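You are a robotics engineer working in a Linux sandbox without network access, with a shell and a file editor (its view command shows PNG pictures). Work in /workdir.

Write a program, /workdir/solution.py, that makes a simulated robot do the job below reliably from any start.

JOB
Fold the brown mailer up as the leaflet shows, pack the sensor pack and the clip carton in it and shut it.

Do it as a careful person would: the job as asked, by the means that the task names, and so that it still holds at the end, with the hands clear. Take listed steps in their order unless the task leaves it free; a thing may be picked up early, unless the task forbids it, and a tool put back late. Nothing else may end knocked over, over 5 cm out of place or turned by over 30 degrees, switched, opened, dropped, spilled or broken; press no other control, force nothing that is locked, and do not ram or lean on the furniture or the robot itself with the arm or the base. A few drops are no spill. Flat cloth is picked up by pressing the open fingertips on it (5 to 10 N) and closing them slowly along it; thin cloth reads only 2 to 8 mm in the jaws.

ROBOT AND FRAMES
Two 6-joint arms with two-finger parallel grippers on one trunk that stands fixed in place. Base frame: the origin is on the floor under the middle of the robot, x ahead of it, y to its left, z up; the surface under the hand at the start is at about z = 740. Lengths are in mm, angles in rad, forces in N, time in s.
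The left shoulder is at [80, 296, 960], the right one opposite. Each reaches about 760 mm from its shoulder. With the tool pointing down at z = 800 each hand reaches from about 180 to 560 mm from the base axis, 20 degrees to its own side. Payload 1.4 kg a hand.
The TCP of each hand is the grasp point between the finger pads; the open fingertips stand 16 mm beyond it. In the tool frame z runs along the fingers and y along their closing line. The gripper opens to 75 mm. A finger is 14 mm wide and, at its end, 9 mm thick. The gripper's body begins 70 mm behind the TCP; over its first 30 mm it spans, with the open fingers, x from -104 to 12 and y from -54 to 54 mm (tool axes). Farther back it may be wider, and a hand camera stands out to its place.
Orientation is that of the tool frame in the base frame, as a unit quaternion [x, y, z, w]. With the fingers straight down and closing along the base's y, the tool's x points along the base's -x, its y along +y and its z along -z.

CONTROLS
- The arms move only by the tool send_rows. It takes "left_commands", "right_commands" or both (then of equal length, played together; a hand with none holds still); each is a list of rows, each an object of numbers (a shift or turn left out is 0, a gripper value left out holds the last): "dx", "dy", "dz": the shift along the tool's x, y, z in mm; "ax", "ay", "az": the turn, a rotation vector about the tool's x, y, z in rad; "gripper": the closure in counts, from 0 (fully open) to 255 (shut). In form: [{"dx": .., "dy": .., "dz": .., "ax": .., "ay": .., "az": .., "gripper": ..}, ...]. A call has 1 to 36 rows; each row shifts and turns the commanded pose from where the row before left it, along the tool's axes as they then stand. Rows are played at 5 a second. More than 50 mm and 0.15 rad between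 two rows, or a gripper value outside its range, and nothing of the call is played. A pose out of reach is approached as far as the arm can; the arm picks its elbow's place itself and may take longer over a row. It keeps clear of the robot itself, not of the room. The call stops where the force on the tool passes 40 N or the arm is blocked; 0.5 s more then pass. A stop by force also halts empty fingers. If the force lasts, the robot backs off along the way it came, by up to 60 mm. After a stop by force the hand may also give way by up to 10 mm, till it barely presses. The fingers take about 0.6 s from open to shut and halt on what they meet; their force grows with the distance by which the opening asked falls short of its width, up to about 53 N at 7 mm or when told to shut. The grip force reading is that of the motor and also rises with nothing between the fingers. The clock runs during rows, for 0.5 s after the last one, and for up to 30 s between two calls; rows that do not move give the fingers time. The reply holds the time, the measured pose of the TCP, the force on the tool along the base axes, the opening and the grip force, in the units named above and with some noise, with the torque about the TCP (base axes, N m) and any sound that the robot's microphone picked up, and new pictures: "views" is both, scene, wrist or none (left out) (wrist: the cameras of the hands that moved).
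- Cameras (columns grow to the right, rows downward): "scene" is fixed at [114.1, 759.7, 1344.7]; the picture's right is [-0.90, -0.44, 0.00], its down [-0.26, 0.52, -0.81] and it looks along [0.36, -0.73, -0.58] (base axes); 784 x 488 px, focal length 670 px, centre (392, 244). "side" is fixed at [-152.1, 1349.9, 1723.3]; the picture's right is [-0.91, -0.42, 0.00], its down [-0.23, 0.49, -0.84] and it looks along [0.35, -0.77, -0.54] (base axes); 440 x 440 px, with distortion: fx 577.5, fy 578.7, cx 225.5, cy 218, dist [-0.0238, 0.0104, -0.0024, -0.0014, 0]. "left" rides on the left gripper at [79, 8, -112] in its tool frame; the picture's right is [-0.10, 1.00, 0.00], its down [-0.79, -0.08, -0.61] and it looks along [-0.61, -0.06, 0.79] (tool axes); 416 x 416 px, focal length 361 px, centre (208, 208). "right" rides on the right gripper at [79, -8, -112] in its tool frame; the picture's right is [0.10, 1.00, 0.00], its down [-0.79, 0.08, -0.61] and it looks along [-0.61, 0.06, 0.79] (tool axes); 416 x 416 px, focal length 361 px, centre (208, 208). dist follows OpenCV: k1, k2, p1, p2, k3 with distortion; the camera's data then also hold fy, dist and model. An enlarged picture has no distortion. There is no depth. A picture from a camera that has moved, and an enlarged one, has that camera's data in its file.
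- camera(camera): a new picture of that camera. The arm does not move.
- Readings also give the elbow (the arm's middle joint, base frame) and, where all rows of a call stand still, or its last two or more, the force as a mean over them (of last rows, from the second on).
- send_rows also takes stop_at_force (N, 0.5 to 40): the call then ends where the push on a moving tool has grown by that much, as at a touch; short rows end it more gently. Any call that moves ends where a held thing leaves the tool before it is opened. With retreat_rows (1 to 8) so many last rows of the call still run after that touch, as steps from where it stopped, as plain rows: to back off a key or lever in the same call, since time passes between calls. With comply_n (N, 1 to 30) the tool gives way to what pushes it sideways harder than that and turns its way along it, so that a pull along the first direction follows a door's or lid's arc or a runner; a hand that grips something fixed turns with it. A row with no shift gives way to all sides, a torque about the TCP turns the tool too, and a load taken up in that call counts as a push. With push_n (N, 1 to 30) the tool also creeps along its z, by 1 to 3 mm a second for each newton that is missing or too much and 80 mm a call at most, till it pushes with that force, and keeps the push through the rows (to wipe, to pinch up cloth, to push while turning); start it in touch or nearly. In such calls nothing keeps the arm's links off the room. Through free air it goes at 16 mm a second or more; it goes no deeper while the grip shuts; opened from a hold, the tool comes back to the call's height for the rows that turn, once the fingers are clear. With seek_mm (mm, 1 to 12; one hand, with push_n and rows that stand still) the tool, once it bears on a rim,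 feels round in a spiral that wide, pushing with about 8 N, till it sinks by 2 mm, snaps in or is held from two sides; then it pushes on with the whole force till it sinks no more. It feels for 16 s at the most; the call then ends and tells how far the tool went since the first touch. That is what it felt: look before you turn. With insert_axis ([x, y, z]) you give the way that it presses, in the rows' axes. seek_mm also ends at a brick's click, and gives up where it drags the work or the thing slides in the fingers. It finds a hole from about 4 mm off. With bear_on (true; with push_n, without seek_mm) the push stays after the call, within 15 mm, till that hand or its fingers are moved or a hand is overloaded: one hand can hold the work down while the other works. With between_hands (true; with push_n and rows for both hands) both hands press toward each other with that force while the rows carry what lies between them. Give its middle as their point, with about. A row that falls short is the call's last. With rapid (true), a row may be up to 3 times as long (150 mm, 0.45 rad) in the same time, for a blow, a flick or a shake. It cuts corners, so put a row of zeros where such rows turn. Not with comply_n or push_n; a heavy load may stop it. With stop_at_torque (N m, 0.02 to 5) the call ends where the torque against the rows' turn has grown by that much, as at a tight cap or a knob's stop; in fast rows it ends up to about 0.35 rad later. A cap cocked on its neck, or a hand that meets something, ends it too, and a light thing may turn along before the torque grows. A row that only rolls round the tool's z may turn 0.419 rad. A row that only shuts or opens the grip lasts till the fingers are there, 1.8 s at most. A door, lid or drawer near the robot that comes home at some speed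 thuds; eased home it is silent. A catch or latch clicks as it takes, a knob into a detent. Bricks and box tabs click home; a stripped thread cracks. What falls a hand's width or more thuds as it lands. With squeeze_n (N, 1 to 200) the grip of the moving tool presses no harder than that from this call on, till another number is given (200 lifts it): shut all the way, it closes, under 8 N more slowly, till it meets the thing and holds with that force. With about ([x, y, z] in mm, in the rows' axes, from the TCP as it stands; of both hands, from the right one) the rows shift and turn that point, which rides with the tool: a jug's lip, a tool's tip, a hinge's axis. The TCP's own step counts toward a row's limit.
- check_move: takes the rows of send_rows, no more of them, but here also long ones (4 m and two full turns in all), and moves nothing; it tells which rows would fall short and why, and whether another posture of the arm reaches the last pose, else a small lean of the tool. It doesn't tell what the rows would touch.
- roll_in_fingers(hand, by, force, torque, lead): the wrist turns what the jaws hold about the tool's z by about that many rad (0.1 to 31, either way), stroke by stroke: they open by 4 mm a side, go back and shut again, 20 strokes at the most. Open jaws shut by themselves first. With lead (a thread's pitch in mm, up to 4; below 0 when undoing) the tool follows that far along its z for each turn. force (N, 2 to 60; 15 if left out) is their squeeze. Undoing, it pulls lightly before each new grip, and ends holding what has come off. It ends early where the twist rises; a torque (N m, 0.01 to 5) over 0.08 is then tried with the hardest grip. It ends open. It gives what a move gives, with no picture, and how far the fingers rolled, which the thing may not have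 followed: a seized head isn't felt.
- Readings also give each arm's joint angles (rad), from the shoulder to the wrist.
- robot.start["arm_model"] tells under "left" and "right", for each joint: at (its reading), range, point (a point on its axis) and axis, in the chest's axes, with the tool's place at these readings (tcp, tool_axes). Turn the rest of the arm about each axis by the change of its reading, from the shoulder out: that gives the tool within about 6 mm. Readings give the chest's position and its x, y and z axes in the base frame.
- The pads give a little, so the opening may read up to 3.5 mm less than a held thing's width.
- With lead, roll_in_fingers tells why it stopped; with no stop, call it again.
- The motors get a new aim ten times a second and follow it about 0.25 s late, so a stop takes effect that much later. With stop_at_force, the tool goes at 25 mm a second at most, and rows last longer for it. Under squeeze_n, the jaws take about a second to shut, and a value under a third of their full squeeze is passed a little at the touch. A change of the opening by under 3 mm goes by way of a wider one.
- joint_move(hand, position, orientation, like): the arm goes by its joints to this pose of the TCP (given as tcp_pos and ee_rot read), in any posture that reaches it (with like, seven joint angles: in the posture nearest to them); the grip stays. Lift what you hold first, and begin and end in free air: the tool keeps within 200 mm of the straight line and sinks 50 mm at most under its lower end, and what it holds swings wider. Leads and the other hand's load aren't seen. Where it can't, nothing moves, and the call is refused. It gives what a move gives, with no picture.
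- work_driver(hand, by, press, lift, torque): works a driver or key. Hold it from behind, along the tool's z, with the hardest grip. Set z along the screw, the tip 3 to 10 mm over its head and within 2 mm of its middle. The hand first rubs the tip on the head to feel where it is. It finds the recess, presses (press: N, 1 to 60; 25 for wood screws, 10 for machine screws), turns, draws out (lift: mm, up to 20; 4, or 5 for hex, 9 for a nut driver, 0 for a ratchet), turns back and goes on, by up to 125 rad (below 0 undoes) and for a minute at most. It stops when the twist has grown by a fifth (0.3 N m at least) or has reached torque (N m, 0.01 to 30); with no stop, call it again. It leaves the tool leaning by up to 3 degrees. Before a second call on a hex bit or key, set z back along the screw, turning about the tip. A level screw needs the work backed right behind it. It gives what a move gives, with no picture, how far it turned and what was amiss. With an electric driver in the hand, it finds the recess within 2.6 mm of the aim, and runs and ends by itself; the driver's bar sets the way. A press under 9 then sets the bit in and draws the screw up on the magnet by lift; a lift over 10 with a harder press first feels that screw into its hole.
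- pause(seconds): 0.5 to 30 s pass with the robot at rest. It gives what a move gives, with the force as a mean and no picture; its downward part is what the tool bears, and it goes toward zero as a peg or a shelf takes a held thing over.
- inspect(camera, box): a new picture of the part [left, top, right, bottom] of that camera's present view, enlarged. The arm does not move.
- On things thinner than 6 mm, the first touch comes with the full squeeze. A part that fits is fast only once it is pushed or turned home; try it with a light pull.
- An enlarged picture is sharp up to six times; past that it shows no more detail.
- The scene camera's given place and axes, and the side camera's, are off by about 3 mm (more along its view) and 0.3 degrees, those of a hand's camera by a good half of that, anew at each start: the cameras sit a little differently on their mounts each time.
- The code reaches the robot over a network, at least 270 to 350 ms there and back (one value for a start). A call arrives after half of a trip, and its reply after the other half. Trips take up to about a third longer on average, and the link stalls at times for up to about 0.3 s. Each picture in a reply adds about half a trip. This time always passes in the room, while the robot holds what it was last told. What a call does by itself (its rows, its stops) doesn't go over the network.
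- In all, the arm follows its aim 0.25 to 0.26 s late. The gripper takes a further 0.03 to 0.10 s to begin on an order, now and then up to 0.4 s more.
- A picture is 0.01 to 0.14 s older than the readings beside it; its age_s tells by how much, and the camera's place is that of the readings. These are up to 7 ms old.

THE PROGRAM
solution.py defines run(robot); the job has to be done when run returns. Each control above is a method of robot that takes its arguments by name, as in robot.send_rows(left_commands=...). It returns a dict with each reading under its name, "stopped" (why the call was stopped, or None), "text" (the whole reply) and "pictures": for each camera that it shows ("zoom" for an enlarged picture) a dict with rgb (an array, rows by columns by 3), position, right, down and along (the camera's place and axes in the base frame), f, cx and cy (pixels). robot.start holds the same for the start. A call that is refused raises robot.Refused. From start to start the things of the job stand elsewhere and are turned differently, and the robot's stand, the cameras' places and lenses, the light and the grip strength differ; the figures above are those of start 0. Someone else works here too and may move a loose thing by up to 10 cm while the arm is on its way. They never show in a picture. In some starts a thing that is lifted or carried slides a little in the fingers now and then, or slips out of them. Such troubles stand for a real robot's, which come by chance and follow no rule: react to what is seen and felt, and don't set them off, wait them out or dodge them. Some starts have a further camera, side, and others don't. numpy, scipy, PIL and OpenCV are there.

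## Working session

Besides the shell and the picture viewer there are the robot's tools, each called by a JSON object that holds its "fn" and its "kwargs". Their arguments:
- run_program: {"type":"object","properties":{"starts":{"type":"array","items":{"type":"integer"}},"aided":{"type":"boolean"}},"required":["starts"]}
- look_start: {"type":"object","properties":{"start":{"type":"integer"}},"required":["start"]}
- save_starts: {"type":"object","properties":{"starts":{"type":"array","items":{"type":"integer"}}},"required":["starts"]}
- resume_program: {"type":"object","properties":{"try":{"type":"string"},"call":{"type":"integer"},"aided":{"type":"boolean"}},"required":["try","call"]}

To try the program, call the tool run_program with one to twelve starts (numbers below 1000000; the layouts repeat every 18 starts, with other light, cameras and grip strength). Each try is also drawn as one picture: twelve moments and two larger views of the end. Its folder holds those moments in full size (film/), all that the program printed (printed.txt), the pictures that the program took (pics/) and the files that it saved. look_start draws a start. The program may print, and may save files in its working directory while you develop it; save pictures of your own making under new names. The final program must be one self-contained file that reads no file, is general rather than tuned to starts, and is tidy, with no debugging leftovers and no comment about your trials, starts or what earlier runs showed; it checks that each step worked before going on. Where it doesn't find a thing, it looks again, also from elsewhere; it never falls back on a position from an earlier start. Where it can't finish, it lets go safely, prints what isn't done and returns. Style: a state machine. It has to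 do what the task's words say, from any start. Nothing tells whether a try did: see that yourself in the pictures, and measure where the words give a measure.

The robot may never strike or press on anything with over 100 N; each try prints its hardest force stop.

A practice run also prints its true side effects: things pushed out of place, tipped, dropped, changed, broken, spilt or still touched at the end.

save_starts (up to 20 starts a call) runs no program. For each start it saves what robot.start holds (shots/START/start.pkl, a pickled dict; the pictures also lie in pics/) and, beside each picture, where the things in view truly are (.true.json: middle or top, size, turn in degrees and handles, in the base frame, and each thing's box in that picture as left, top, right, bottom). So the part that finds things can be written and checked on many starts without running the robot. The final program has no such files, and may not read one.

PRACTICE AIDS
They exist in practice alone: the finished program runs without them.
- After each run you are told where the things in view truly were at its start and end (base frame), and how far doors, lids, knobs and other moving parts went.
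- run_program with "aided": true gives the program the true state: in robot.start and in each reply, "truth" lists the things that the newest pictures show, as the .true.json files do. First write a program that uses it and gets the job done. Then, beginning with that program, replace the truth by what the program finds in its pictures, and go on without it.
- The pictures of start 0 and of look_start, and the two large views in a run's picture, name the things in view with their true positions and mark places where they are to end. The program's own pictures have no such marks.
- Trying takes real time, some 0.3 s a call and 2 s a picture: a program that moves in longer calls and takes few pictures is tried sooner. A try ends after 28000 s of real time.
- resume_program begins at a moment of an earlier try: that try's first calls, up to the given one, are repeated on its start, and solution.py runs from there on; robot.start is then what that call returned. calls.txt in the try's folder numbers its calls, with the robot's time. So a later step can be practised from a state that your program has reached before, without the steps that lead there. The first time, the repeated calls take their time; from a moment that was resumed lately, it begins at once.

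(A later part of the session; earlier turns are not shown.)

```bash
cd /workdir; sed -n 1,440p src/f_job.py
```

```text
# ---------------------------------------------------------------- the job

PLATFORM = (165.0, 865.0)
TRUNK = [(0, 0, z) for z in range(900, 1400, 50)] + [(60, 300, 910), (60, -300, 910), (70, 300, 960), (70, -300, 960)]
PACKING_PLACE = Placed((420, 0), -90)
SEARCH_SPOTS = [(400, 350), (400, -330), (420, 0), (520, 200), (520, -200), (280, 200), (280, -200), (500, 480), (500, -450)]
EARS = {side: ('back_ear' + side, 'front_ear' + side) for side in SIGN}
SIDE_WALL = {side: ('outer' + side, 'top' + side, 'inner' + side) for side in SIGN}


class Mover:
    """Gets the hands about without touching anything, and looks at the work."""

    def __init__(self, robot):
        self.hands = Hands(robot)
        self.eyes = Eyes(robot, self.hands)
        self.box, self.items = None, {}
        self.depth = 585.0

    def obstacles(self, *shapes):
        """Points of the items and of the card's raised parts, as it is and in these further shapes."""
        card = [box.raised() for box in (self.box,) + shapes if box]
        return np.vstack([np.zeros((0, 3))] + card + [item_points(*item) for item in self.items.items()])

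    def room(self, hand, way, opening=0.0, things=(), other=()):
        """How much room (mm) a pose leaves to the joints' ends, the robot, the table, the leaflet, things and the other arm."""
        margin = 250 * ik(hand, way.tcp(), way.R)[1]
        if margin < 0:
            return margin - 100
        C, r = arm_balls(hand, way.tcp(), way.R, opening)
        off_tip = np.linalg.norm(C - way.tcp() - way.R @ TIP, axis=1) > 42 + opening / 5
        gaps = [margin,
                (np.hypot(np.maximum(C[:, 0] - PLATFORM[0], 0), np.maximum(C[:, 2] - PLATFORM[1], 0)) - r).min(),
                (cdist(C[:-28], np.vstack([TRUNK, C[-7:]])).min(1) - r[:-28]).min() - 62,
                2 * (C[:, 2] - r - TABLE_Z)[off_tip].min(),
                (self.depth + 10 + 0.3 * (C[:, 2] - TABLE_Z) - C[:, 0] - r).min()]
        if len(things):
            gaps += [2 * tool_gap(way, opening, things), (cdist(C[-28:-7], things).min(1) - r[-28:-7]).min()]
        return min(gaps + [ball_gap((C, r), balls) - 5 for balls in other])

    def least_room(self, hand, ways, *surroundings):
        return min(self.room(hand, way, *surroundings) for way in ways)

    def travel(self, hand, way):
        """Brings a hand to a pose by the shortest way that clears the work and the other arm."""
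        hands = self.hands
        if ik(hand, way.tcp(), way.R)[1] < -0.1:
            raise Snag('the %s hand cannot reach there' % hand)
        start, other = hands.goal[hand].shifted(0), hands.goal[OTHER[hand]]
        around = hands.gap(hand), self.obstacles(), [arm_balls(OTHER[hand], other.tcp(), other.R, hands.gap(OTHER[hand]))]

        def lifted(w, height, along):
            back = unit(UP - along * w.R[:, 2])
            return w.shifted(max(0, TABLE_Z + height - (w.tcp() + w.R @ TIP)[2]) / back[2] * back)

        need, found = min(self.least_room(hand, [start, way], *around), 35) - 3, []
        for height, along in [(0, 0)] + list(product((90, 130, 170, 210, 250), (0, 3))):
            route = [lifted(start, height, along), lifted(way, height, along), way] if height else [way]
            poses = [w for a, b in zip([start] + route, route) for w in joint_line(hand, a, b)]
            found.append((self.least_room(hand, poses, *around), route))
            if found[-1][0] > need:
                break
        score, route = max(found, key=lambda pair: pair[0])
        say('tight %s %.0f need %.0f' % (hand, score, need), when=score < 6)
        hands.swing(hand, *route)

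    def rest(self, *hands):
        for hand in hands or SIDE:
            way = Way(np.array([300, 340 * SIDE[hand], 930.0]), DOWN)
            if np.linalg.norm(self.hands.goal[hand].tcp() - way.tcp()) > 20:
                self.travel(hand, way)

    def rise(self, hand, by=70):
        goal = self.hands.goal[hand]
        self.hands.move(6, **{hand: [goal.shifted(0), goal.shifted(10 * UP)]})
        self.hands.move(25, **{hand: goal.shifted(by * UP)})

    def let_go(self, hand):
        self.hands.grip(**{hand: 40})
        self.hands.move(12, **{hand: self.hands.goal[hand].backed(50)})
        self.rest(hand)

    def back_off(self):
        """Frees the hands from whatever they touch."""
        hands = self.hands
        for hand in SIDE:
            try:
                if hands.point(hand)[2] < TABLE_Z + 185:
                    hands.resync(hand)
                    hands.grip(**{hand: min(75, hands.gap(hand) + 14)})
                    hands.move(8, **{hand: hands.goal[hand].backed(30).shifted(12 * UP)})
            except Snag as snag:
                print('backing off:', snag)
        for hand in SIDE:
            try:
                self.rest(hand)
            except Snag as snag:
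                print('backing off:', snag)

    def views_from(self, hand, ways):
        self.rest(OTHER[hand])
        views = []
        for way in ways:
            self.travel(hand, way)
            views += self.eyes.hand_views(hand)
        return views

    def look(self, panels):
        """Looks at the mailer from both sides and from the front, and fits its place and the angles of these panels."""
        if not self.box:
            return
        self.rest()
        self.hands.grip(left=0, right=0)
        target, things, views = self.box.points().mean(0) + 25 * UP, self.obstacles(), []
        for hand, s in SIDE.items():
            ways = []
            for azimuth, distance in ((-80, 410), (-15, 380)):
                options = [(looking_at(target, tool(s * azimuth + turn, tilt), distance + more), abs(turn) / 3 + abs(tilt - 20) / 2 + more / 8)
                           for turn in (-25, 0, 25) for tilt in (10, 20, 35) for more in (0, 50)]
                ways.append(best(options, lambda o: min(self.room(hand, o[0], 0, things), 45) - o[1])[0][0])
            views += self.views_from(hand, ways)
        self.rest()
        self.box = self.eyes.fit_mailer(views + self.eyes.fixed_views(), self.box, panels)

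    def overlook(self, hand, target):
        """A pose from which the hand's camera looks steeply down on a place."""
        things = self.obstacles()
        options = [(looking_at(target, tool(azimuth, tilt), 340), tilt) for azimuth in range(-90, 91, 30) for tilt in (-15, 0, 15, 30)]
        return best(options, lambda o: min(self.room(hand, o[0], 75, things), 40) - o[1] / 3)[0][0]

    def find(self, name):
        """Looks for an item where it was last seen, and then all over the table."""
        last = [self.items.pop(name).centre] if name in self.items else []
        for spot in last + [np.array([x, y, TABLE_Z]) for x, y in SEARCH_SPOTS]:
            hand = 'left' if spot[1] > 0 else 'right'
            self.hands.grip(**{hand: 75})
            place = self.eyes.spot_item(name, self.views_from(hand, [self.overlook(hand, spot)]), self.box, self.items)
            if place:
                self.items[name] = place
                return place
        raise Snag('the %s is nowhere to be seen' % name)

    def survey(self):
        """Finds the flat blank and the items, and measures the arms' offsets on the blank's outline."""
        hands, eyes = self.hands, self.eyes
        hands.grip(left=0, right=0)
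        self.rest()
        views = eyes.fixed_views()
        for hand, s in SIDE.items():
            views += self.views_from(hand, [looking_at((420, y, TABLE_Z), tool(azimuth * s, 5), 400) for y, azimuth in ((300 * s, 0), (50 + 30 * s, -45))])
        box = eyes.search_blank(views)
        eyes.calibrate(views, box, (45, 35, 25, 16, 10, 6, 4))
        self.depth = max(self.depth, box.points()[:, 0].max() + 15)
        close = [view for hand in SIDE for view in self.views_from(hand, self.calibration_ways(hand, box))]
        quality = eyes.calibrate(views + close, box, (16, 10, 6, 4, 3, 3))
        say('quality %.2f' % quality)
        if quality < 0.4:
            raise Snag('the blank is not seen clearly')
        self.box = box
        for name in ITEM_SIZE:
            place = eyes.spot_item(name, views, box, self.items)
            if place:
                self.items[name] = place
            self.depth = max(self.depth, self.find(name).centre[0] + 60)

    def calibration_ways(self, hand, box, count=10):
        """Poses that show the blank to the hand's camera, as unlike each other as can be."""
        options = []
        for k, (azimuth, tilt, roll) in enumerate(product(range(-150, 151, 30), (5, 25, 45), range(-135, 181, 45))):
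            way = looking_at(box.at(0, 40), tool(azimuth, tilt, roll), (230, 330)[k % 2])
            if way.p[2] > TABLE_Z + 0.55 * (230, 330)[k % 2] and way.tcp()[2] > TABLE_Z + 85 and self.room(hand, way) > 35:
                options.append(way)
        if not options:
            return []
        q = np.array([ik(hand, w.tcp(), w.R)[0] for w in options])
        chosen = [int(np.linalg.norm(q - q.mean(0), axis=1).argmin())]
        while len(chosen) < min(count, len(options)):
            chosen.append(int(cdist(q, q[chosen]).min(1).argmax()))
        return [options[i] for i in sorted(chosen, key=lambda i: q[i, 5])]


class Folder(Mover):
    """The steps of the job, one method each."""

    def touch_down(self, hand, way, force, height=70):
        """Sets the fingertips down from above and keeps them pressed; tells how much higher than expected they met something."""
        self.travel(hand, way.shifted(height * UP))
        self.hands.move(20, **{hand: way.shifted(18 * UP)})
        self.hands.move(5, settle=1, **{hand: [way.shifted(-3 * UP), way.shifted(-2 * UP, -force * UP)]})
        return self.hands.point(hand, sole(way.R))[2] - (way.tcp() + way.R @ sole(way.R))[2]

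    def holding_way(self, hand, points, work, things):
        """The roomiest way to press on one of these points while the other hand goes through `work`, and its room."""
        other = [arm_balls(OTHER[hand], w.tcp(), w.R) for w in work]
        turns = [tool(azimuth, tilt, roll) for azimuth in range(-150, 151, 25) for tilt in (15, 30, 45) for roll in (-90, -45, 0, 45, 90)]
        way, _ = best((Way(p, R, at=sole(R)) for p in points for R in turns),
                      lambda w: min(40, self.room(hand, w, 0, things, other)) - 10 * w.R[2, 2])
        say('holder %.0f' % self.room(hand, way, 0, things, other), when=self.room(hand, way, 0, things, other) < 15)
        return way, self.room(hand, way, 0, things, other)

    def pry(self, hand, flap, R, to):
        """Raises the edge of a flat flap by friction, while the other hand holds the blank."""
        hands = self.hands
        level = self.touch_down(hand, flap.edge(R, 0, 12), 3, 50)
        flap.hinge = flap.hinge + np.clip(level, -3, 3) * UP
        hands.move(3, settle=1, **{hand: [flap.edge(R, 0, 0, 3, 3), flap.edge(R, 0, 0, 3, 5.5)]})
        say('edge %.1f' % level, hand)
        hands.move(2, **{hand: [flap.edge(R, 0, 0, 0, 3.5), flap.edge(R, 500 / flap.length, 0, 0, 3)]})
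        hands.move(flap.length / 15, **{hand: [flap.edge(R, a, 0, 0, 3) for a in np.linspace(12, to, 5)]})
        say('pried', hand)
        hands.move(10, **{hand: hands.goal[hand].shifted(min(6.4 * flap.length ** 0.5, flap.length - 25) * flap.out)})
        hands.move(20, **{hand: hands.goal[hand].shifted(40 * UP)})
        self.rise(OTHER[hand])

    # ---- getting hold of the blank

    def front_plan(self, tilts, path, end):
        """The best hand, section of the front wall and tool for this path, the other hand's hold, and the room that they have."""
        box, things, plans = self.box, self.obstacles(self.box.folded(front=end)), []

        def score(hand, along, tilt, roll, skew):
            wall = Flap(box, 'front', along)
            ways = path(wall, wall.turn(tilt, roll, skew))
            digging = max(0, -wall.out @ compliance(hand, ways[0]) @ UP) * (tilt < 0)
            room = self.least_room(hand, ways, 0, things[things[:, 2] < TABLE_Z + 18] if not box.angle['front'] else ())
            return min(room, 35) - 20 * digging - abs(tilt - tilts[0]) / 4 - abs(skew) / 4 - abs(along) / 20

        for hand in SIDE:
            (along, *turn), room = best(product((-55, -35, 35, 55), tilts, (90, -90), (-20, 0, 20)), lambda o: score(hand, *o))
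            if room > 0:
                wall = Flap(box, 'front', along)
                points = [box.at(x, y, 2) for x in (-50, 0, 50) for y in ((-10, 0) if end < 90 else (0, 12))]
                hold, hold_room = self.holding_way(OTHER[hand], points, path(wall, wall.turn(*turn)), things)
                plans.append((min(room, hold_room), hand, wall, wall.turn(*turn), hold))
                say('plan %s %s %s %.0f %.0f' % (hand, along, turn, room, hold_room))
        return max(plans, key=lambda plan: plan[0], default=(-99,) * 5)

    def prying_plan(self):
        return self.front_plan((-8, -18), lambda wall, R: [wall.edge(R, 0, 12), wall.edge(R, 52), wall.edge(R, 52, 30).shifted(40 * UP)], 52)

    def raising_plan(self):
        return self.front_plan((35, 18, 0), lambda wall, R: [wall.face(R, 20, 42).shifted(15 * wall.out)] + wall.arc(R, 20, 118, 42)[::3], 118)

    def pry_front(self):
        room, hand, wall, R, hold = self.prying_plan()
        if min(room, self.raising_plan()[0]) < 12:
            return self.drag_blank()
        self.touch_down(OTHER[hand], hold, 11)
        self.pry(hand, wall, R, 52)
        self.box = self.box.folded(front=20)

    def raise_front(self):
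        """Folds the front wall so far that it stays up as a handle."""
        room, hand, wall, R, hold = self.raising_plan()
        if room < 0:
            return self.drag_blank()
        hands, start = self.hands, wall.face(R, wall.rest, 42, 0)
        self.touch_down(OTHER[hand], hold, 10)
        self.travel(hand, start.shifted(18 * wall.out + 45 * UP))
        hands.move(10, **{hand: start.shifted(12 * wall.out)})
        hands.move(4, settle=1, **{hand: wall.arc(R, wall.rest, 118, 42)})
        say('118', hand)
        hands.move(8, **{hand: wall.arc(R, 118, 55, 44, 0)})
        hands.move(15, **{hand: hands.goal[hand].shifted(15 * wall.out + 60 * UP)})
        self.box = self.box.folded(front=58)
        self.rise(OTHER[hand])

    def drag_blank(self):
        """Pushes the flat blank by an edge, so that its front wall comes where the hands have room."""
        box, things, options = self.box, self.obstacles(), []
        flat, middle = box.points(), box.points().mean(0)
        for name in ('innerR', 'innerL', 'wingR', 'wingL', 'tuck'):
            for point, normal in zip(*rim(PANELS[name][3], 20)):
                p, d = box.at(*point[:2]), -box.way(*normal)
                if cdist([p - 22 * d], flat).min() < 19:
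                    continue
                spin = np.cross(p - middle, d)[2] / 130 ** 2
                shift = 90 / (1 + (130 * spin) ** 2)
                after = box.moved(middle + shift * d + rot_z(shift * spin) @ (box.centre - middle), box.yaw + np.degrees(shift * spin))
                edge = after.at(0, -111)
                cost = np.hypot(edge[0] - 400, max(0, abs(edge[1]) - 250)) + 5 * max(0, after.points()[:, 0].max() + 10 - self.depth)
                options += [(hand, Way(p, R, at=support(R, d)), d, after, cost)
                            for hand in SIDE for R in (tool(heading(d), tilt, roll) for tilt in (-8, 5) for roll in (90, -90))]

        def score(option):
            hand, way, d, _, cost = option
            room = self.least_room(hand, [way.shifted(-14 * d), way.shifted(90 * d)], 0, things)
            return 10 * min(room - 25, 0) - 200 * max(0, d @ compliance(hand, way) @ UP) - cost

        (hand, way, d, after, _), _ = best(options, score)
        self.touch_down(hand, way.shifted(-14 * d), 3, 50)
        self.hands.move(4, settle=1, **{hand: [way.shifted(s * d, 2.5 * d - 3 * UP) for s in (0, 90)]})
        say('dragged', hand)
        self.hands.move(6, **{hand: way.shifted(80 * d + 6 * UP)})
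        self.rise(hand)
        self.box = after

    def pinch_front(self, hand, x, roll, skew):
        """Takes hold of the raised front wall and sets it upright."""
        hands, box = self.hands, self.box

        def grasp(lean):
            way = wall_grasp(box, x, roll, skew, 0, lean)
            return way.shifted(box.way(0, 1) * (box.local(box.on('front', x, -93))[1] - box.local(way.tcp())[1]))

        lean = np.clip(box.angle['front'] - 90, -25, 10)
        share, _ = best((1, 0.5, 0), lambda u: min(self.least_room(hand, [grasp(u * lean), grasp(u * lean).backed(55)], 55), 12) + u)
        way = grasp(share * lean)
        hands.grip(**{hand: 55})
        self.travel(hand, way.backed(55))
        hands.move(10, settle=1, **{hand: way})
        hands.grip(30, **{hand: 0})
        hands.move(8, **{hand: wall_grasp(box, x, roll, skew)})
        say('pinched', hand)

    def carry(self, goal):
        """Takes the mailer by its front wall toward the goal, as far as a wrist allows, keeping it off the leaflet."""
        box, places = self.box, []
        for u in np.linspace(0, 1, 11):
            place = box.moved(box.centre + u * (goal.centre - box.centre), box.yaw + u * wrap(goal.yaw - box.yaw))
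            x, _, z = place.points().T
            over = (x - (z - TABLE_Z) / 2).max() + 12 - self.depth if 0 < u < 1 else 0
            places.append(place.moved(place.centre - [max(over, 0), 0, 0], place.yaw))
        lid = self.obstacles()
        lid = lid[box.local(lid)[:, 1] > 40]

        def reach(plan):
            hand, *grasp = plan
            rooms = [self.least_room(hand, [w, w.backed(55)], 40) for w in (wall_grasp(place, *grasp) for place in places)]
            rooms = np.minimum.accumulate(rooms + [-99]).clip(max=self.room(hand, wall_grasp(box, *grasp), 55, lid))
            count = (rooms > 15).sum()
            return count + np.clip(rooms[count - 1], 0, 50) / 60 + (30 - abs(grasp[2])) / 500

        (hand, *grasp), count = best(product(SIDE, (-40, 40), (0, 180), (-15, 0, 15, 30)), reach)
        say('carry %s %s %.1f' % (hand, grasp, count))
        if count < 2:
            return self.drag_blank()
        ways = [wall_grasp(place, *grasp) for place in places[:int(count)]]
        self.pinch_front(hand, *grasp)
        self.hands.move(12, settle=2, **{hand: [w.shifted(3 * UP) for w in ways] + ways[-1:]})
        self.box = places[int(count) - 1].folded(front=max(box.angle['front'], 65))
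        self.let_go(hand)

    # ---- the front and back walls, with the lid lying to one side

    def folding_place(self):
        s = -1 if abs(self.box.yaw) < 90 else 1
        return Placed((np.clip(self.depth - 215, 378, 392), 135 * s), 90 + 90 * s)

    def hands_at_walls(self):
        """The hands on the side of the front wall and of the lid, and the roll that points their fingers ahead."""
        return ('right', 'left', 0) if abs(self.box.yaw) < 90 else ('left', 'right', 180)

    def fold_back_wall(self):
        """Holds the back wall down and swings the base up against it."""
        hands, box, (hand, holder, roll) = self.hands, self.box, self.hands_at_walls()

        def arc(start, end, load=1.0):
            ways = []
            for a in np.linspace(start, end, int(abs(end - start) / 10) + 2):
                ray, normal = (box.way(0, -np.cos(np.radians(t)), np.sin(np.radians(t))) for t in (a, a + 90))
                push = 0.022 * a * normal - np.interp(a, (30, 85, 110, 150), (0, 7.5, 7.5, 3.5)) * ray
                ways.append(wall_grasp(box, 0, roll, 35, a, 25 * max(0, a - 85) / 63).shifted(0, load * push))
            return ways

        upright = np.array([box.at(x, 53.5 + z / 8, z) for x in range(-200, 201, 10) for z in range(5, 110, 10)])
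        hold, _ = self.holding_way(holder, [box.at(x, 85, 2) for x in (-40, 0, 40)], arc(0, 95)[::2], upright)
        self.pinch_front(hand, 0, roll, 35)
        self.touch_down(holder, hold, 10)
        hands.move(8, settle=1, **{hand: arc(0, 95)})
        say(95, hand)
        self.rise(holder, 15)
        hands.move(20, **{holder: hands.goal[holder].shifted(box.way(0, 120, 30))})
        self.rest(holder)
        hands.move(6, settle=1, **{hand: arc(95, 148)})
        say(148, hand)
        hands.wait(3)
        hands.move(8, settle=1, **{hand: arc(148, 70, 0.5)})
        hands.move(8, settle=1, **{hand: arc(70, 0, 0) + [wall_grasp(box, 0, roll, 35, 0, 25).shifted(0, -2 * UP)]})
        hands.move(8, settle=1, **{hand: wall_grasp(box, 0, roll, 35, 0, -15)})
        self.box = box.folded(back=72, front=42)
        self.let_go(hand)

    def lean_lid_back(self):
        """Creases the lid backward, out of the hands' way, and with it pushes the back wall far past the upright."""
        hands, box, (holder, hand, roll) = self.hands, self.box, self.hands_at_walls()

        def grasp(back, lid, *moments):
            shape = box.folded(back=back, lid=lid)
            turn, crease = rot(np.radians(-min(42, 90 - back - lid)) * box.way(1, 0)), shape.on('lid', 0, 216.2)
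            push = linkage_push(crease, [shape.on('back', 0, y) for y in (53.5, 111.4)], moments, box.way(1, 0))
            return Way(crease + 14 * turn @ UP, turn @ tool(box.yaw + roll, 35), push)

        def through(*marks):
            return [grasp(*m) for a, b in zip(marks, marks[1:]) for m in np.linspace(a, b, 4)[1:]]

        back, lid = box.angle['back'], box.angle['lid']
        start = grasp(back, lid, 0, 0)
        fold = through((back, lid, 0, 0), (back - 8, min(lid, 0) - 10, -30, -25), (back + 12, -45, 20, -55),
                       (115, -72, 100, -80), (140, -80, 150, -85), (158, -84, 260, -90))
        hold, _ = self.holding_way(holder, [box.at(x, -32, 2) for x in (-50, 0, 50)], fold[::2], self.obstacles(box.folded(back=158, lid=-84)))
        self.touch_down(holder, hold, 10)
        hands.grip(**{hand: 55})
        self.travel(hand, start.backed(70))
        hands.move(12, settle=1, **{hand: start})
        hands.grip(30, **{hand: 0})
        say('tuck', hand)
        hands.move(5, settle=1, **{hand: fold})
        say('down', hand)
        hands.wait(8)
        hands.move(8, settle=1, **{hand: through((158, -84, 100, -50), (120, -70, 50, -40), (86, -44, 0, 0))})
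        self.box = box.folded(back=85, lid=-44)
        self.let_go(hand)
        self.rise(holder)

    def fold_front_wall(self):
        """Folds the front wall so far past the upright that it springs back to it."""
        hands, box, (hand, holder, _) = self.hands, self.box, self.hands_at_walls()
        wall = Flap(box, 'front', -35 * SIDE[hand])
        R, _ = best((wall.turn(45, roll) for roll in (90, -90)), lambda R: self.least_room(hand, wall.arc(R, 45, 150, 44)))
        points = [box.at(x * SIDE[hand], y, 2) for x in (60, 40) for y in (0, 10)]
        hold, _ = self.holding_way(holder, points, wall.arc(R, 45, 120, 44)[::2], self.obstacles(box.folded(front=120)))
        self.touch_down(holder, hold, 9)
        start = wall.face(R, wall.rest, 44, 0)
        self.travel(hand, start.shifted(40 * wall.out + 30 * UP))
        hands.move(12, **{hand: start.shifted(10 * wall.out)})
        hands.move(5, settle=1, **{hand: wall.arc(R, wall.rest, 125, 44, 1, 0.3)})
        self.rise(holder, 100)
        self.rest(holder)
        hands.move(4, settle=1, **{hand: [wall.face(R, a, r, 1, 0.6) for a, r in ((135, 42), (150, 38))]})
        hands.move(4, settle=1, **{hand: hands.goal[hand].shifted(0, -7 * UP)})
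        say('front', hand)
        hands.wait(8)
        hands.move(6, **{hand: wall.arc(R, 150, 80, 44, 0)})
        hands.move(12, **{hand: hands.goal[hand].shifted(30 * wall.out + 50 * UP)})
        self.box = box.folded(front=86)

    # ---- the ears and the side walls, with the lid away from the robot

    def fold_ears(self, side):
```

```bash
cd /workdir; sed -n 441,880p src/f_job.py
```

```text
        """Folds the ears of one side so far round that they spring back to the side's crease.

        The other hand presses on the base with open fingers, which also keep the walls from leaning in."""
        hands, box, hand, s = self.hands, self.box, HAND_AT[side], SIGN[side]
        R = tool(box.yaw + 90 + 90 * s, 46)

        def contact(ear, angle, radius, off=0.0):
            normal = ear.ray(angle + 90)
            push = (not off) * 0.7 * ear.moment(angle) / radius * normal
            return Way(ear.hinge + radius * ear.ray(angle) - (1 + off) * normal, R, push, support(R, normal))

        hands.grip(**{OTHER[hand]: 69})
        self.touch_down(OTHER[hand], Way(box.at(-45 * s, 0, 2), tool(box.yaw + 90 - 90 * s, 25), at=(7, 0, 16)), 9)
        for wall, along in (('back', -15), ('front', 15)):
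            name = wall + '_ear' + side
            if box.angle[name] > 70:
                continue
            first, ear = (Flap(shape, name, along) for shape in (box, box.folded(**{wall: 85})))
            start = contact(first, first.rest, 44, 12)
            self.travel(hand, start.shifted(box.way(35 * s, 0, 25)))
            hands.move(15, **{hand: [start.shifted(box.way(30 * s, 0, 0)), start]})
            sweep = [contact(ear, a, np.interp(a, (0, 80), (42, 31))) for a in np.linspace(ear.rest, 158, 13)]
            hands.move(6, settle=1, **{hand: sweep})
            say('ear', hand)
            hands.move(8, **{hand: [contact(ear, a, 31, 0.1) for a in (140, 120, 100, 80)] + [contact(ear, 70, 31, 8)]})
            hands.move(20, **{hand: hands.goal[hand].shifted(box.way(45 * s, 0, 45))})
            self.box = self.box.folded(**{name: 86})
        self.rise(OTHER[hand], 90)

    def square_walls(self, side):
        """Presses one side's ears down onto the base, which stands the front and back walls upright."""
        hands, box, hand, s = self.hands, self.box, HAND_AT[side], SIGN[side]

        def press(wall, angle, force):
            d = 1 if wall == 'back' else -1
            top = box.folded(**{wall: angle}).on(wall + '_ear' + side, s * 121, d * 100.5)
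            return Way(top, tool(box.yaw + 90), -force * UP, (-7 * d, 0, 16))

        for wall in ('back', 'front'):
            if box.angle[wall] < 85:
                ways = [press(wall, a, f) for a, f in zip(np.linspace(box.angle[wall], 92, 4), (0, 1.5, 2.5, 4))]
                self.travel(hand, ways[0].shifted(30 * UP))
                hands.move(5, settle=2, **{hand: ways})
                say(wall, hand)
                hands.move(5, **{hand: [press(wall, 88, 0), press(wall, 82, 0).shifted(12 * UP)]})
                hands.move(15, **{hand: hands.goal[hand].shifted(30 * UP)})
                self.box = self.box.folded(**{wall: 85})

    def hold_base(self, side, work):
        holder = OTHER[HAND_AT[side]]
        points = [self.box.at(SIGN[side] * x, 0, 2) for x in (-10, -30)]
        self.touch_down(holder, self.holding_way(holder, points, work, self.obstacles())[0], 11)

    def pry_side(self, side):
        panel = Flap(self.box, 'inner' + side)
        R = panel.turn(-8, -90 * SIGN[side])
        self.hold_base(side, [panel.edge(R, 0, 12), panel.edge(R, 62)])
        self.pry(HAND_AT[side], panel, R, 62)
        self.box = self.box.folded(**{'top' + side: 14, 'inner' + side: 6})

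    def roll_side(self, side):
        """Pushes the side panel up and over the ears, and closes the fingers on the double wall."""
        hands, box, hand, s = self.hands, self.box, HAND_AT[side], SIGN[side]
        astride = Way(box.at(78 * s, -8, 22), tool(box.yaw + 90, 12), opening=20)
        if box.angle['top' + side] + box.angle['inner' + side] > 150:
            hands.grip(**{hand: 44})
            self.travel(hand, astride.backed(60))
        else:
            ways = rolling_ways(box, side)
            self.hold_base(side, ways[:-3:2])
            self.travel(hand, ways[0].shifted(box.way(30 * s, 0, 10)))
            hands.move(10, **{hand: ways[0].shifted(box.way(10 * s, 0, 0))})
            hands.move(5, settle=1, **{hand: ways[:-3]})
            say('up', hand)
            self.rise(OTHER[hand], 90)
            self.rest(OTHER[hand])
            hands.move(4, settle=1, **{hand: ways[-3:]})
            say('over', hand)
        self.box = box.folded(**dict.fromkeys(SIDE_WALL[side], 90))
        hands.move(4, settle=1, **{hand: astride})
        self.seat_tabs(side)
        self.rise(hand, 80)

    def seat_tabs(self, side):
        """Squeezes the double wall till its tabs stand over the slots, then drags the inner wall down till they click."""
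        hands, hand = self.hands, HAND_AT[side]
        R = hands.goal[hand].R
        for squeeze, push in ((8, 15), (11, 20), (5, 12)):
            heard = hands.clicks
            hands.grip(45, **{hand: 0})
            grasp = Way(hands.point(hand), R)
            say('squeezed', hand)
            hands.grip(squeeze, **{hand: 0})
            try:
                hands.move(4, settle=2, **{hand: grasp.shifted(-3 * UP, -push * UP)})
            except Snag as snag:
                print('pushing the tabs home:', snag)
            hands.move(8, **{hand: Way(hands.point(hand), R)})
            hands.grip(**{hand: 20})
            hands.move(6, **{hand: grasp})
            self.tabs[side] += hands.clicks - heard
            if self.tabs[side] >= 2:
                return

    # ---- the items

    def move_item(self, name, goal):
        """Takes an item across its width and lays it down at the goal."""
        hands, width = self.hands, ITEM_SIZE[name][1]

        def grasp(place, flip, tilt):
            R = tool(place.yaw + flip, tilt)
            return Way(place.at(0, 0, 3), R, at=(sole(R)[0], 0, 16))

        def score(option):
            hand, flip, end_flip, tilt = option
            take, leave = grasp(place, flip, tilt), grasp(goal, end_flip, tilt)
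            rooms = (self.least_room(hand, [take, take.shifted(90 * UP)], 75, things),
                     self.least_room(hand, [leave, leave.shifted(100 * UP)], 60, things))
            return min(*rooms, 25) - abs(tilt) / 10

        place = self.find(name)
        del self.items[name]
        things = self.obstacles()
        self.items[name] = place
        (hand, flip, end_flip, tilt), room = best(product(SIDE, (0, 180), (0, 180), (0, 15, 30, -15, -28)), score)
        say('pick %s %s %.0f' % (hand, tilt, room))
        self.rest(OTHER[hand])
        hands.grip(**{hand: 75})
        for _ in range(3):
            take = grasp(place, flip, tilt)
            self.travel(hand, take.shifted(75 * UP + 30 * take.R[:, 0] * [1, 1, 0]))
            seen = self.eyes.spot_item(name, self.eyes.hand_views(hand), self.box, self.items, place)
            if not seen:
                raise Snag('the %s is no longer where it was' % name)
            flip += 180 * (abs(wrap(seen.yaw - place.yaw)) > 90)
            still, place = seen.near(place, 20, 15, 180), seen
            self.items[name] = place
            if still:
                break
        take, leave = grasp(place, flip, tilt), grasp(goal, end_flip, tilt)
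        hands.move(14, settle=1, **{hand: [take.shifted(45 * UP), take]})
        hands.grip(15, **{hand: 0})
        say('held', hand)
        if abs(hands.gap(hand) - width) > 7:
            raise Snag('the fingers missed the %s' % name)
        del self.items[name]
        try:
            hands.move(20, **{hand: take.shifted(90 * UP)})
            self.travel(hand, leave.shifted(90 * UP))
            if abs(hands.gap(hand) - width) > 7:
                raise Snag('the %s slipped out' % name)
            self.items[name] = goal
            hands.move(12, settle=1, **{hand: [leave.shifted(15 * UP), leave]})
        except Snag:
            if hands.gap(hand) > width - 7 and name not in self.items:
                self.travel(hand, take.shifted(60 * UP))
                hands.move(12, **{hand: take})
            raise
        hands.grip(**{hand: hands.gap(hand) + 12})
        self.rise(hand, 100)
        self.find(name)

    def park(self, name):
        """Lays an item aside, clear of the blank and of the hands' work."""
        s, things = np.sign(self.items[name].centre[1]), [item_points(*item) for item in self.items.items() if item[0] != name]
        things = np.vstack(things + [self.box.points()])
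        spots = [Placed((x, s * y), 0) for x in (370, 410, 450, 490) for y in (410, 435, 460)]
        self.move_item(name, best(spots, lambda p: min(cdist(item_points(name, p), things).min(), 90) - np.hypot(*(p.centre[:2] - (410, 410 * s))) / 4)[0])

    def packed_place(self, name):
        return Placed(self.box.at(0, 4), self.box.yaw, TABLE_Z + (2 if name == 'sensor pack' else 19))

    def pack(self, name):
        self.move_item(name, self.packed_place(name))

    # ---- the lid

    def fold_wings(self):
        """Both hands fold the wings in at once, so that their pushes cancel, and bring the lid upright."""
        hands, box = self.hands, self.box
        rest = box.angle['lid']

        def contact(side, lid, wing, slide):
            shape, R = box.folded(lid=lid, **{'wing' + side: wing}), leaning(box, 45 * SIGN[side], 22)
            normal, down = shape.normal('wing' + side), unit(box.way(0, -0.3, -1))
            steep = normal @ R[:, 2] > 0
            point = shape.on('wing' + side, SIGN[side] * (108 if steep else 127), 186, 0)
            lever = np.cross(box.way(1, 0), point - shape.on('lid', 0, 111.4))
            push = (0.6 * wing + 5) / (31 if steep else 50) * normal * (wing > 0)
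            push = push + np.clip((min(lid - rest, 55) - push @ lever) / max(down @ lever, 20), 0, 1.2) * down
            return Way(point - box.way(0, slide), R, push, support(R, normal) - (0, 0, 0 if steep else 16))

        marks = ((rest, 0, 0), (rest + 10, 15, 0), (rest + 20, 32, 0), (-16, 50, 1), (-12, 70, 3), (-6, 88, 6), (0, 100, 8),
                 (14, 102, 10), (28, 104, 10), (45, 106, 10))
        ways = {hand: [contact(side, max(lid, rest), max(wing, box.angle['wing' + side]), slide) for lid, wing, slide in marks]
                for side, hand in HAND_AT.items()}
        for side, hand in HAND_AT.items():
            self.travel(hand, ways[hand][0].shifted(box.way(40 * SIGN[side], 0, 0)))
            hands.move(10, **{hand: ways[hand][0].shifted(box.way(8 * SIGN[side], 0, -4))})
        hands.move(6, settle=1, **ways)
        say('wings', 'left')
        hands.move(8, **{hand: [contact(side, *m) for m in ((20, 100, 12), (0, 90, 14))] for side, hand in HAND_AT.items()})
        hands.move(8, **{hand: hands.goal[hand].shifted(box.way(45 * SIGN[side], 0, 15)) for side, hand in HAND_AT.items()})
        self.box = box.moved(box.at(0, -18), box.yaw).folded(lid=-5, wingR=58, wingL=58)

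    def fold_tuck(self):
        """Pinches the tuck flap of the upright lid and turns it over, while the other hand holds the box down by its load."""
        hands, box = self.hands, self.box

        def grasp(lid, fold, lean, roll, load=1.0):
            shape = box.folded(lid=lid, tuck=fold)
            turn = rot(np.radians(box.angle['back'] - 90 + lid + fold) * box.way(1, 0))
            return Way(shape.on('tuck', 20 + (lean - 45) / 3, 233), turn @ leaning(box, lean, 0, roll), -load * fold / 90 * shape.normal('lid'))

        lid, fold = box.angle['lid'], box.angle['tuck']
        marks = [(np.interp(a, (fold, 85), (lid, -28)), a) for a in np.linspace(fold, 114, 10)]
        turn, _ = best(product((45, 55, 65), (90, -90)), lambda turn: min(self.least_room('right', [grasp(*m, *turn) for m in marks]), 25) - turn[0] / 10)
        start, ways = grasp(lid, fold, *turn, 0), [grasp(*m, *turn) for m in marks[1:]]
        points = [box.at(x, -8, 36) for x in (-20, 0)]
        self.touch_down('left', self.holding_way('left', points, [start] + ways[::2], self.box.raised())[0], 7)
        hands.grip(right=50)
        self.travel('right', start.backed(55))
        hands.move(10, settle=1, right=start)
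        hands.grip(30, right=0)
        hands.move(8, settle=1, right=ways)
        say('over %s %s' % turn, 'right')
        hands.wait(10)
        hands.move(8, settle=1, right=[grasp(-14, 88, *turn, 0), grasp(0, 66, *turn, 0)])
        self.box = box.folded(lid=0, tuck=60)
        self.let_go('right')
        self.rise('left', 60)

    def lower_lid(self):
        """Each hand straddles a corner of the lid, keeps the wing in with one finger and brings the lid down with the other.

        Once the wings are between the side walls, one hand presses the lid down till its crease gives."""
        hands, box = self.hands, self.box

        def corner(side, lid, wing, slide, opening=42):
            s, shape = SIGN[side], box.folded(lid=lid, **{'wing' + side: wing})
            R, normal = leaning(box, 45 * s, 0, -s * np.interp(lid, (3, 60), (45, 22))), shape.normal('wing' + side)
            push = 0.045 * max(0, wing - box.angle['wing' + side]) * normal + 0.015 * (lid - box.angle['lid']) * unit(shape.normal('lid') - UP)
            at = 7 * np.tanh(8 * normal @ R[:, 0]), -s * (21 + (opening - 42) / 8), 16
            return Way(shape.on('wing' + side, s * 107, 180, 0) - box.way(0, slide), R, push, at, opening)

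        def top(lid, force):
            return on_face(box.folded(lid=lid), 'lid', -28, 182, leaning(box, -45, -8), force).shifted(box.way(0, -8), force * box.folded(lid=lid).normal('lid'))

        def release(hand):
            hands.grip(**{hand: 60})
            hands.move(10, **{hand: hands.goal[hand].backed(55)})
            hands.grip(**{hand: 0})

        rest = box.angle['lid']
        first = {hand: corner(side, rest, box.angle['wing' + side], 0, 62) for side, hand in HAND_AT.items()}
        hands.grip(left=62, right=62)
        for hand, way in first.items():
            self.travel(hand, way.backed(60))
        hands.move(10, settle=1, **first)
        marks = [(max(lid, rest), *more) for lid, *more in ((rest, 80, 0), (5, 100, 2), (20, 107, 6), (40, 110, 8), (60, 108, 8))]
        hands.move(5, settle=1, **{hand: [corner(side, *m) for m in marks] for side, hand in HAND_AT.items()})
        say('lowered', 'left')
        self.box = box.folded(lid=60, wingR=88, wingL=88)
        release('left')
        hands.move(12, left=top(58, 0).shifted(box.way(0, 12, 22)))
        hands.move(5, settle=1, left=top(58, 1.2))
        release('right')
        self.rest('right')
        hands.move(4, settle=2, left=[top(72, 2), top(86, 2.5)])
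        say('pressed', 'left')
        hands.wait(10)
        self.rise('left', 90)

    def tuck_in(self):
        """One hand stands behind the box while the other pushes the tuck flap in behind the front wall."""
        hands, box = self.hands, self.box
        R, rest, lid = leaning(box, 25, 12, 90), box.angle['tuck'], box.angle['lid']

        def tuck(lid, fold, closing=0.0):
            shape = box.folded(lid=lid, tuck=fold)
            point, creases = shape.on('tuck', 0, 252, 0), [shape.on('lid', 0, y) for y in (111.4, 216.2)]
            return Way(point, R, linkage_push(point, creases, (closing, 2 * (fold - rest)), box.way(1, 0)), support(R, box.way(0, 1, -1)))

        stop = on_face(box, 'back', 0, 98, leaning(box, -38, -12, -90), 0).shifted(box.way(0, 2))
        self.travel('left', stop.shifted(box.way(-30, 15, 35)))
        hands.move(10, settle=1, left=[stop.shifted(box.way(0, 12)), stop])
        self.travel('right', tuck(lid, rest).backed(35))
        hands.move(8, settle=1, right=tuck(lid, rest))
        hands.move(4, settle=1, left=[stop.shifted(0, box.way(0, -push)) for push in (1, 2, 2.5)],
                   right=[tuck(lid - 2, max(rest, 72)), tuck(56, 90, -30), tuck(56, 106)])
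        say('over', 'right')
        hands.move(4, settle=1, right=[tuck(66, 108, 60), tuck(73, 106, 80)])
        say('in', 'right')
        hands.move(6, left=stop.shifted(box.way(0, 10)), right=hands.goal['right'].shifted(box.way(0, -20, 10)))
        hands.move(15, left=stop.shifted(box.way(-40, 15, 45)), right=hands.goal['right'].shifted(box.way(20, -25, 70)))
        self.box = box.folded(lid=73, tuck=94)

    def press_lid(self):
        """Presses the lid down flush with the walls."""
        hands, box = self.hands, self.box

        def top(lid, force):
            return on_face(box.folded(lid=lid), 'lid', 0, 200, leaning(box, 15, 15, 90), force)

        self.travel('right', top(box.angle['lid'], 0).shifted(25 * UP))
        flush = 180 - box.angle['back']
        hands.move(4, settle=2, right=[top(box.angle['lid'], 0), top(flush - 7, 3), top(flush, 4)])
        say('shut', 'right')
        hands.wait(10)
        self.rise('right')
        self.box = box.folded(lid=flush, tuck=84)


class Job(Folder):
    """The state machine: a state is a step and the panels that it moves, and what is seen after it decides the next."""

    TRIES = 6

    def __init__(self, robot):
        super().__init__(robot)
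        self.tabs, self.visits, self.stage = dict.fromkeys(SIGN, 0), Counter(), 0
        walls, lid = ('front', 'back', 'lid'), ('lid', 'wingR', 'wingL', 'tuck')
        self.states = {
            'survey': (self.survey, ()),
            'pry front wall': (self.pry_front, ('front',)),
            'raise front wall': (self.raise_front, ('front',)),
            'carry to fold': (lambda: self.carry(self.folding_place()), ('front',)),
            'fold back wall': (self.fold_back_wall, walls + ('tuck',)),
            'lean lid back': (self.lean_lid_back, walls + ('tuck',)),
            'fold front wall': (self.fold_front_wall, walls),
            'carry to pack': (partial(self.carry, PACKING_PLACE), walls),
            'fold wings': (self.fold_wings, lid),
            'fold tuck': (self.fold_tuck, lid),
            'lower lid': (self.lower_lid, lid),
            'tuck in': (self.tuck_in, ('lid', 'tuck')),
            'press lid': (self.press_lid, ('lid', 'tuck')),
        }
        for side in SIGN:
            self.states.update({
                'fold ears ' + side: (partial(self.fold_ears, side), walls + EARS[side]),
                'square walls ' + side: (partial(self.square_walls, side), walls + EARS[side]),
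                'pry side ' + side: (partial(self.pry_side, side), SIDE_WALL[side]),
                'roll side ' + side: (partial(self.roll_side, side), SIDE_WALL[side] + walls),
            })
        for name in ITEM_SIZE:
            self.states.update({'park ' + name: (partial(self.park, name), ()), 'pack ' + name: (partial(self.pack, name), ('lid',))})
        self.stages = [('the table is not surveyed and cleared', self.next_to_clear),
                       ('the front and back walls are not up', self.next_for_walls),
                       ('the side walls are not locked', self.next_for_sides),
                       ('the items are not packed', self.next_to_pack),
                       ('the lid is not shut', self.next_to_shut)]

    def next_to_clear(self):
        if not self.box or len(self.items) < len(ITEM_SIZE) and not self.visits['park sensor pack'] + self.visits['park clip carton']:
            return 'survey'
        for name in ITEM_SIZE:
            place = self.items.get(name)
            if not place or abs(place.centre[1]) < 385 or cdist(item_points(name, place), self.box.points()).min() < 30:
                return 'park ' + name

    def next_for_walls(self):
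        angle = self.box.angle
        if angle['front'] < 9:
            return 'pry front wall'
        if angle['back'] < 50:
            if angle['front'] < 35:
                return 'raise front wall'
            return 'fold back wall' if self.box.near(self.folding_place(), 16, 7) else 'carry to fold'
        if angle['lid'] > -25:
            return 'lean lid back'
        if angle['front'] < 74 and not self.visits['carry to pack']:
            return 'fold front wall'
        if not self.box.near(PACKING_PLACE, 14, 5):
            return 'carry to pack'

    def next_for_sides(self):
        angle = self.box.angle
        open_sides = [side for side in SIGN if self.tabs[side] < 2]
        for side in open_sides:
            if min(angle[ear] for ear in EARS[side]) < 70:
                return 'fold ears ' + side
        for side in open_sides:
            if min(angle['front'], angle['back']) < 81 and angle['outer' + side] < 30 and self.visits['square walls ' + side] < 2:
                return 'square walls ' + side
        for side in open_sides:
            return ('pry side ' if sum(angle[panel] for panel in SIDE_WALL[side]) < 9 else 'roll side ') + side

    def next_to_pack(self):
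        for name in ITEM_SIZE:
            if name not in self.items or not self.items[name].near(self.packed_place(name), 9, 12, 180):
                return 'pack ' + name

    def next_to_shut(self):
        angle = self.box.angle
        if min(angle['wingR'], angle['wingL']) < 35 or angle['lid'] < -22:
            return 'fold wings'
        if angle['tuck'] < 40:
            return 'fold tuck'
        if angle['lid'] < 45:
            return 'lower lid'
        if angle['tuck'] < 74:
            return 'tuck in'
        if angle['lid'] + angle['back'] < 175:
            return 'press lid'

    def next_state(self):
            state = self.stages[self.stage][1]()
            if state:
                return state
            self.stage += 1

    def run(self):
        state = self.next_state()
        while state and self.visits[state] < self.TRIES:
            self.visits[state] += 1
            step, panels = self.states[state]
            mark(state)
            for action in (step, partial(self.look, panels)):
                try:
                    action()
                except Snag as snag:
                    print('%s: %s' % (state, snag))
                    self.back_off()
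            state = self.next_state()
        self.back_off()
        for undone, _ in self.stages[self.stage:]:
            print('Not done:', undone)


def run(robot):
    Job(robot).run()
```

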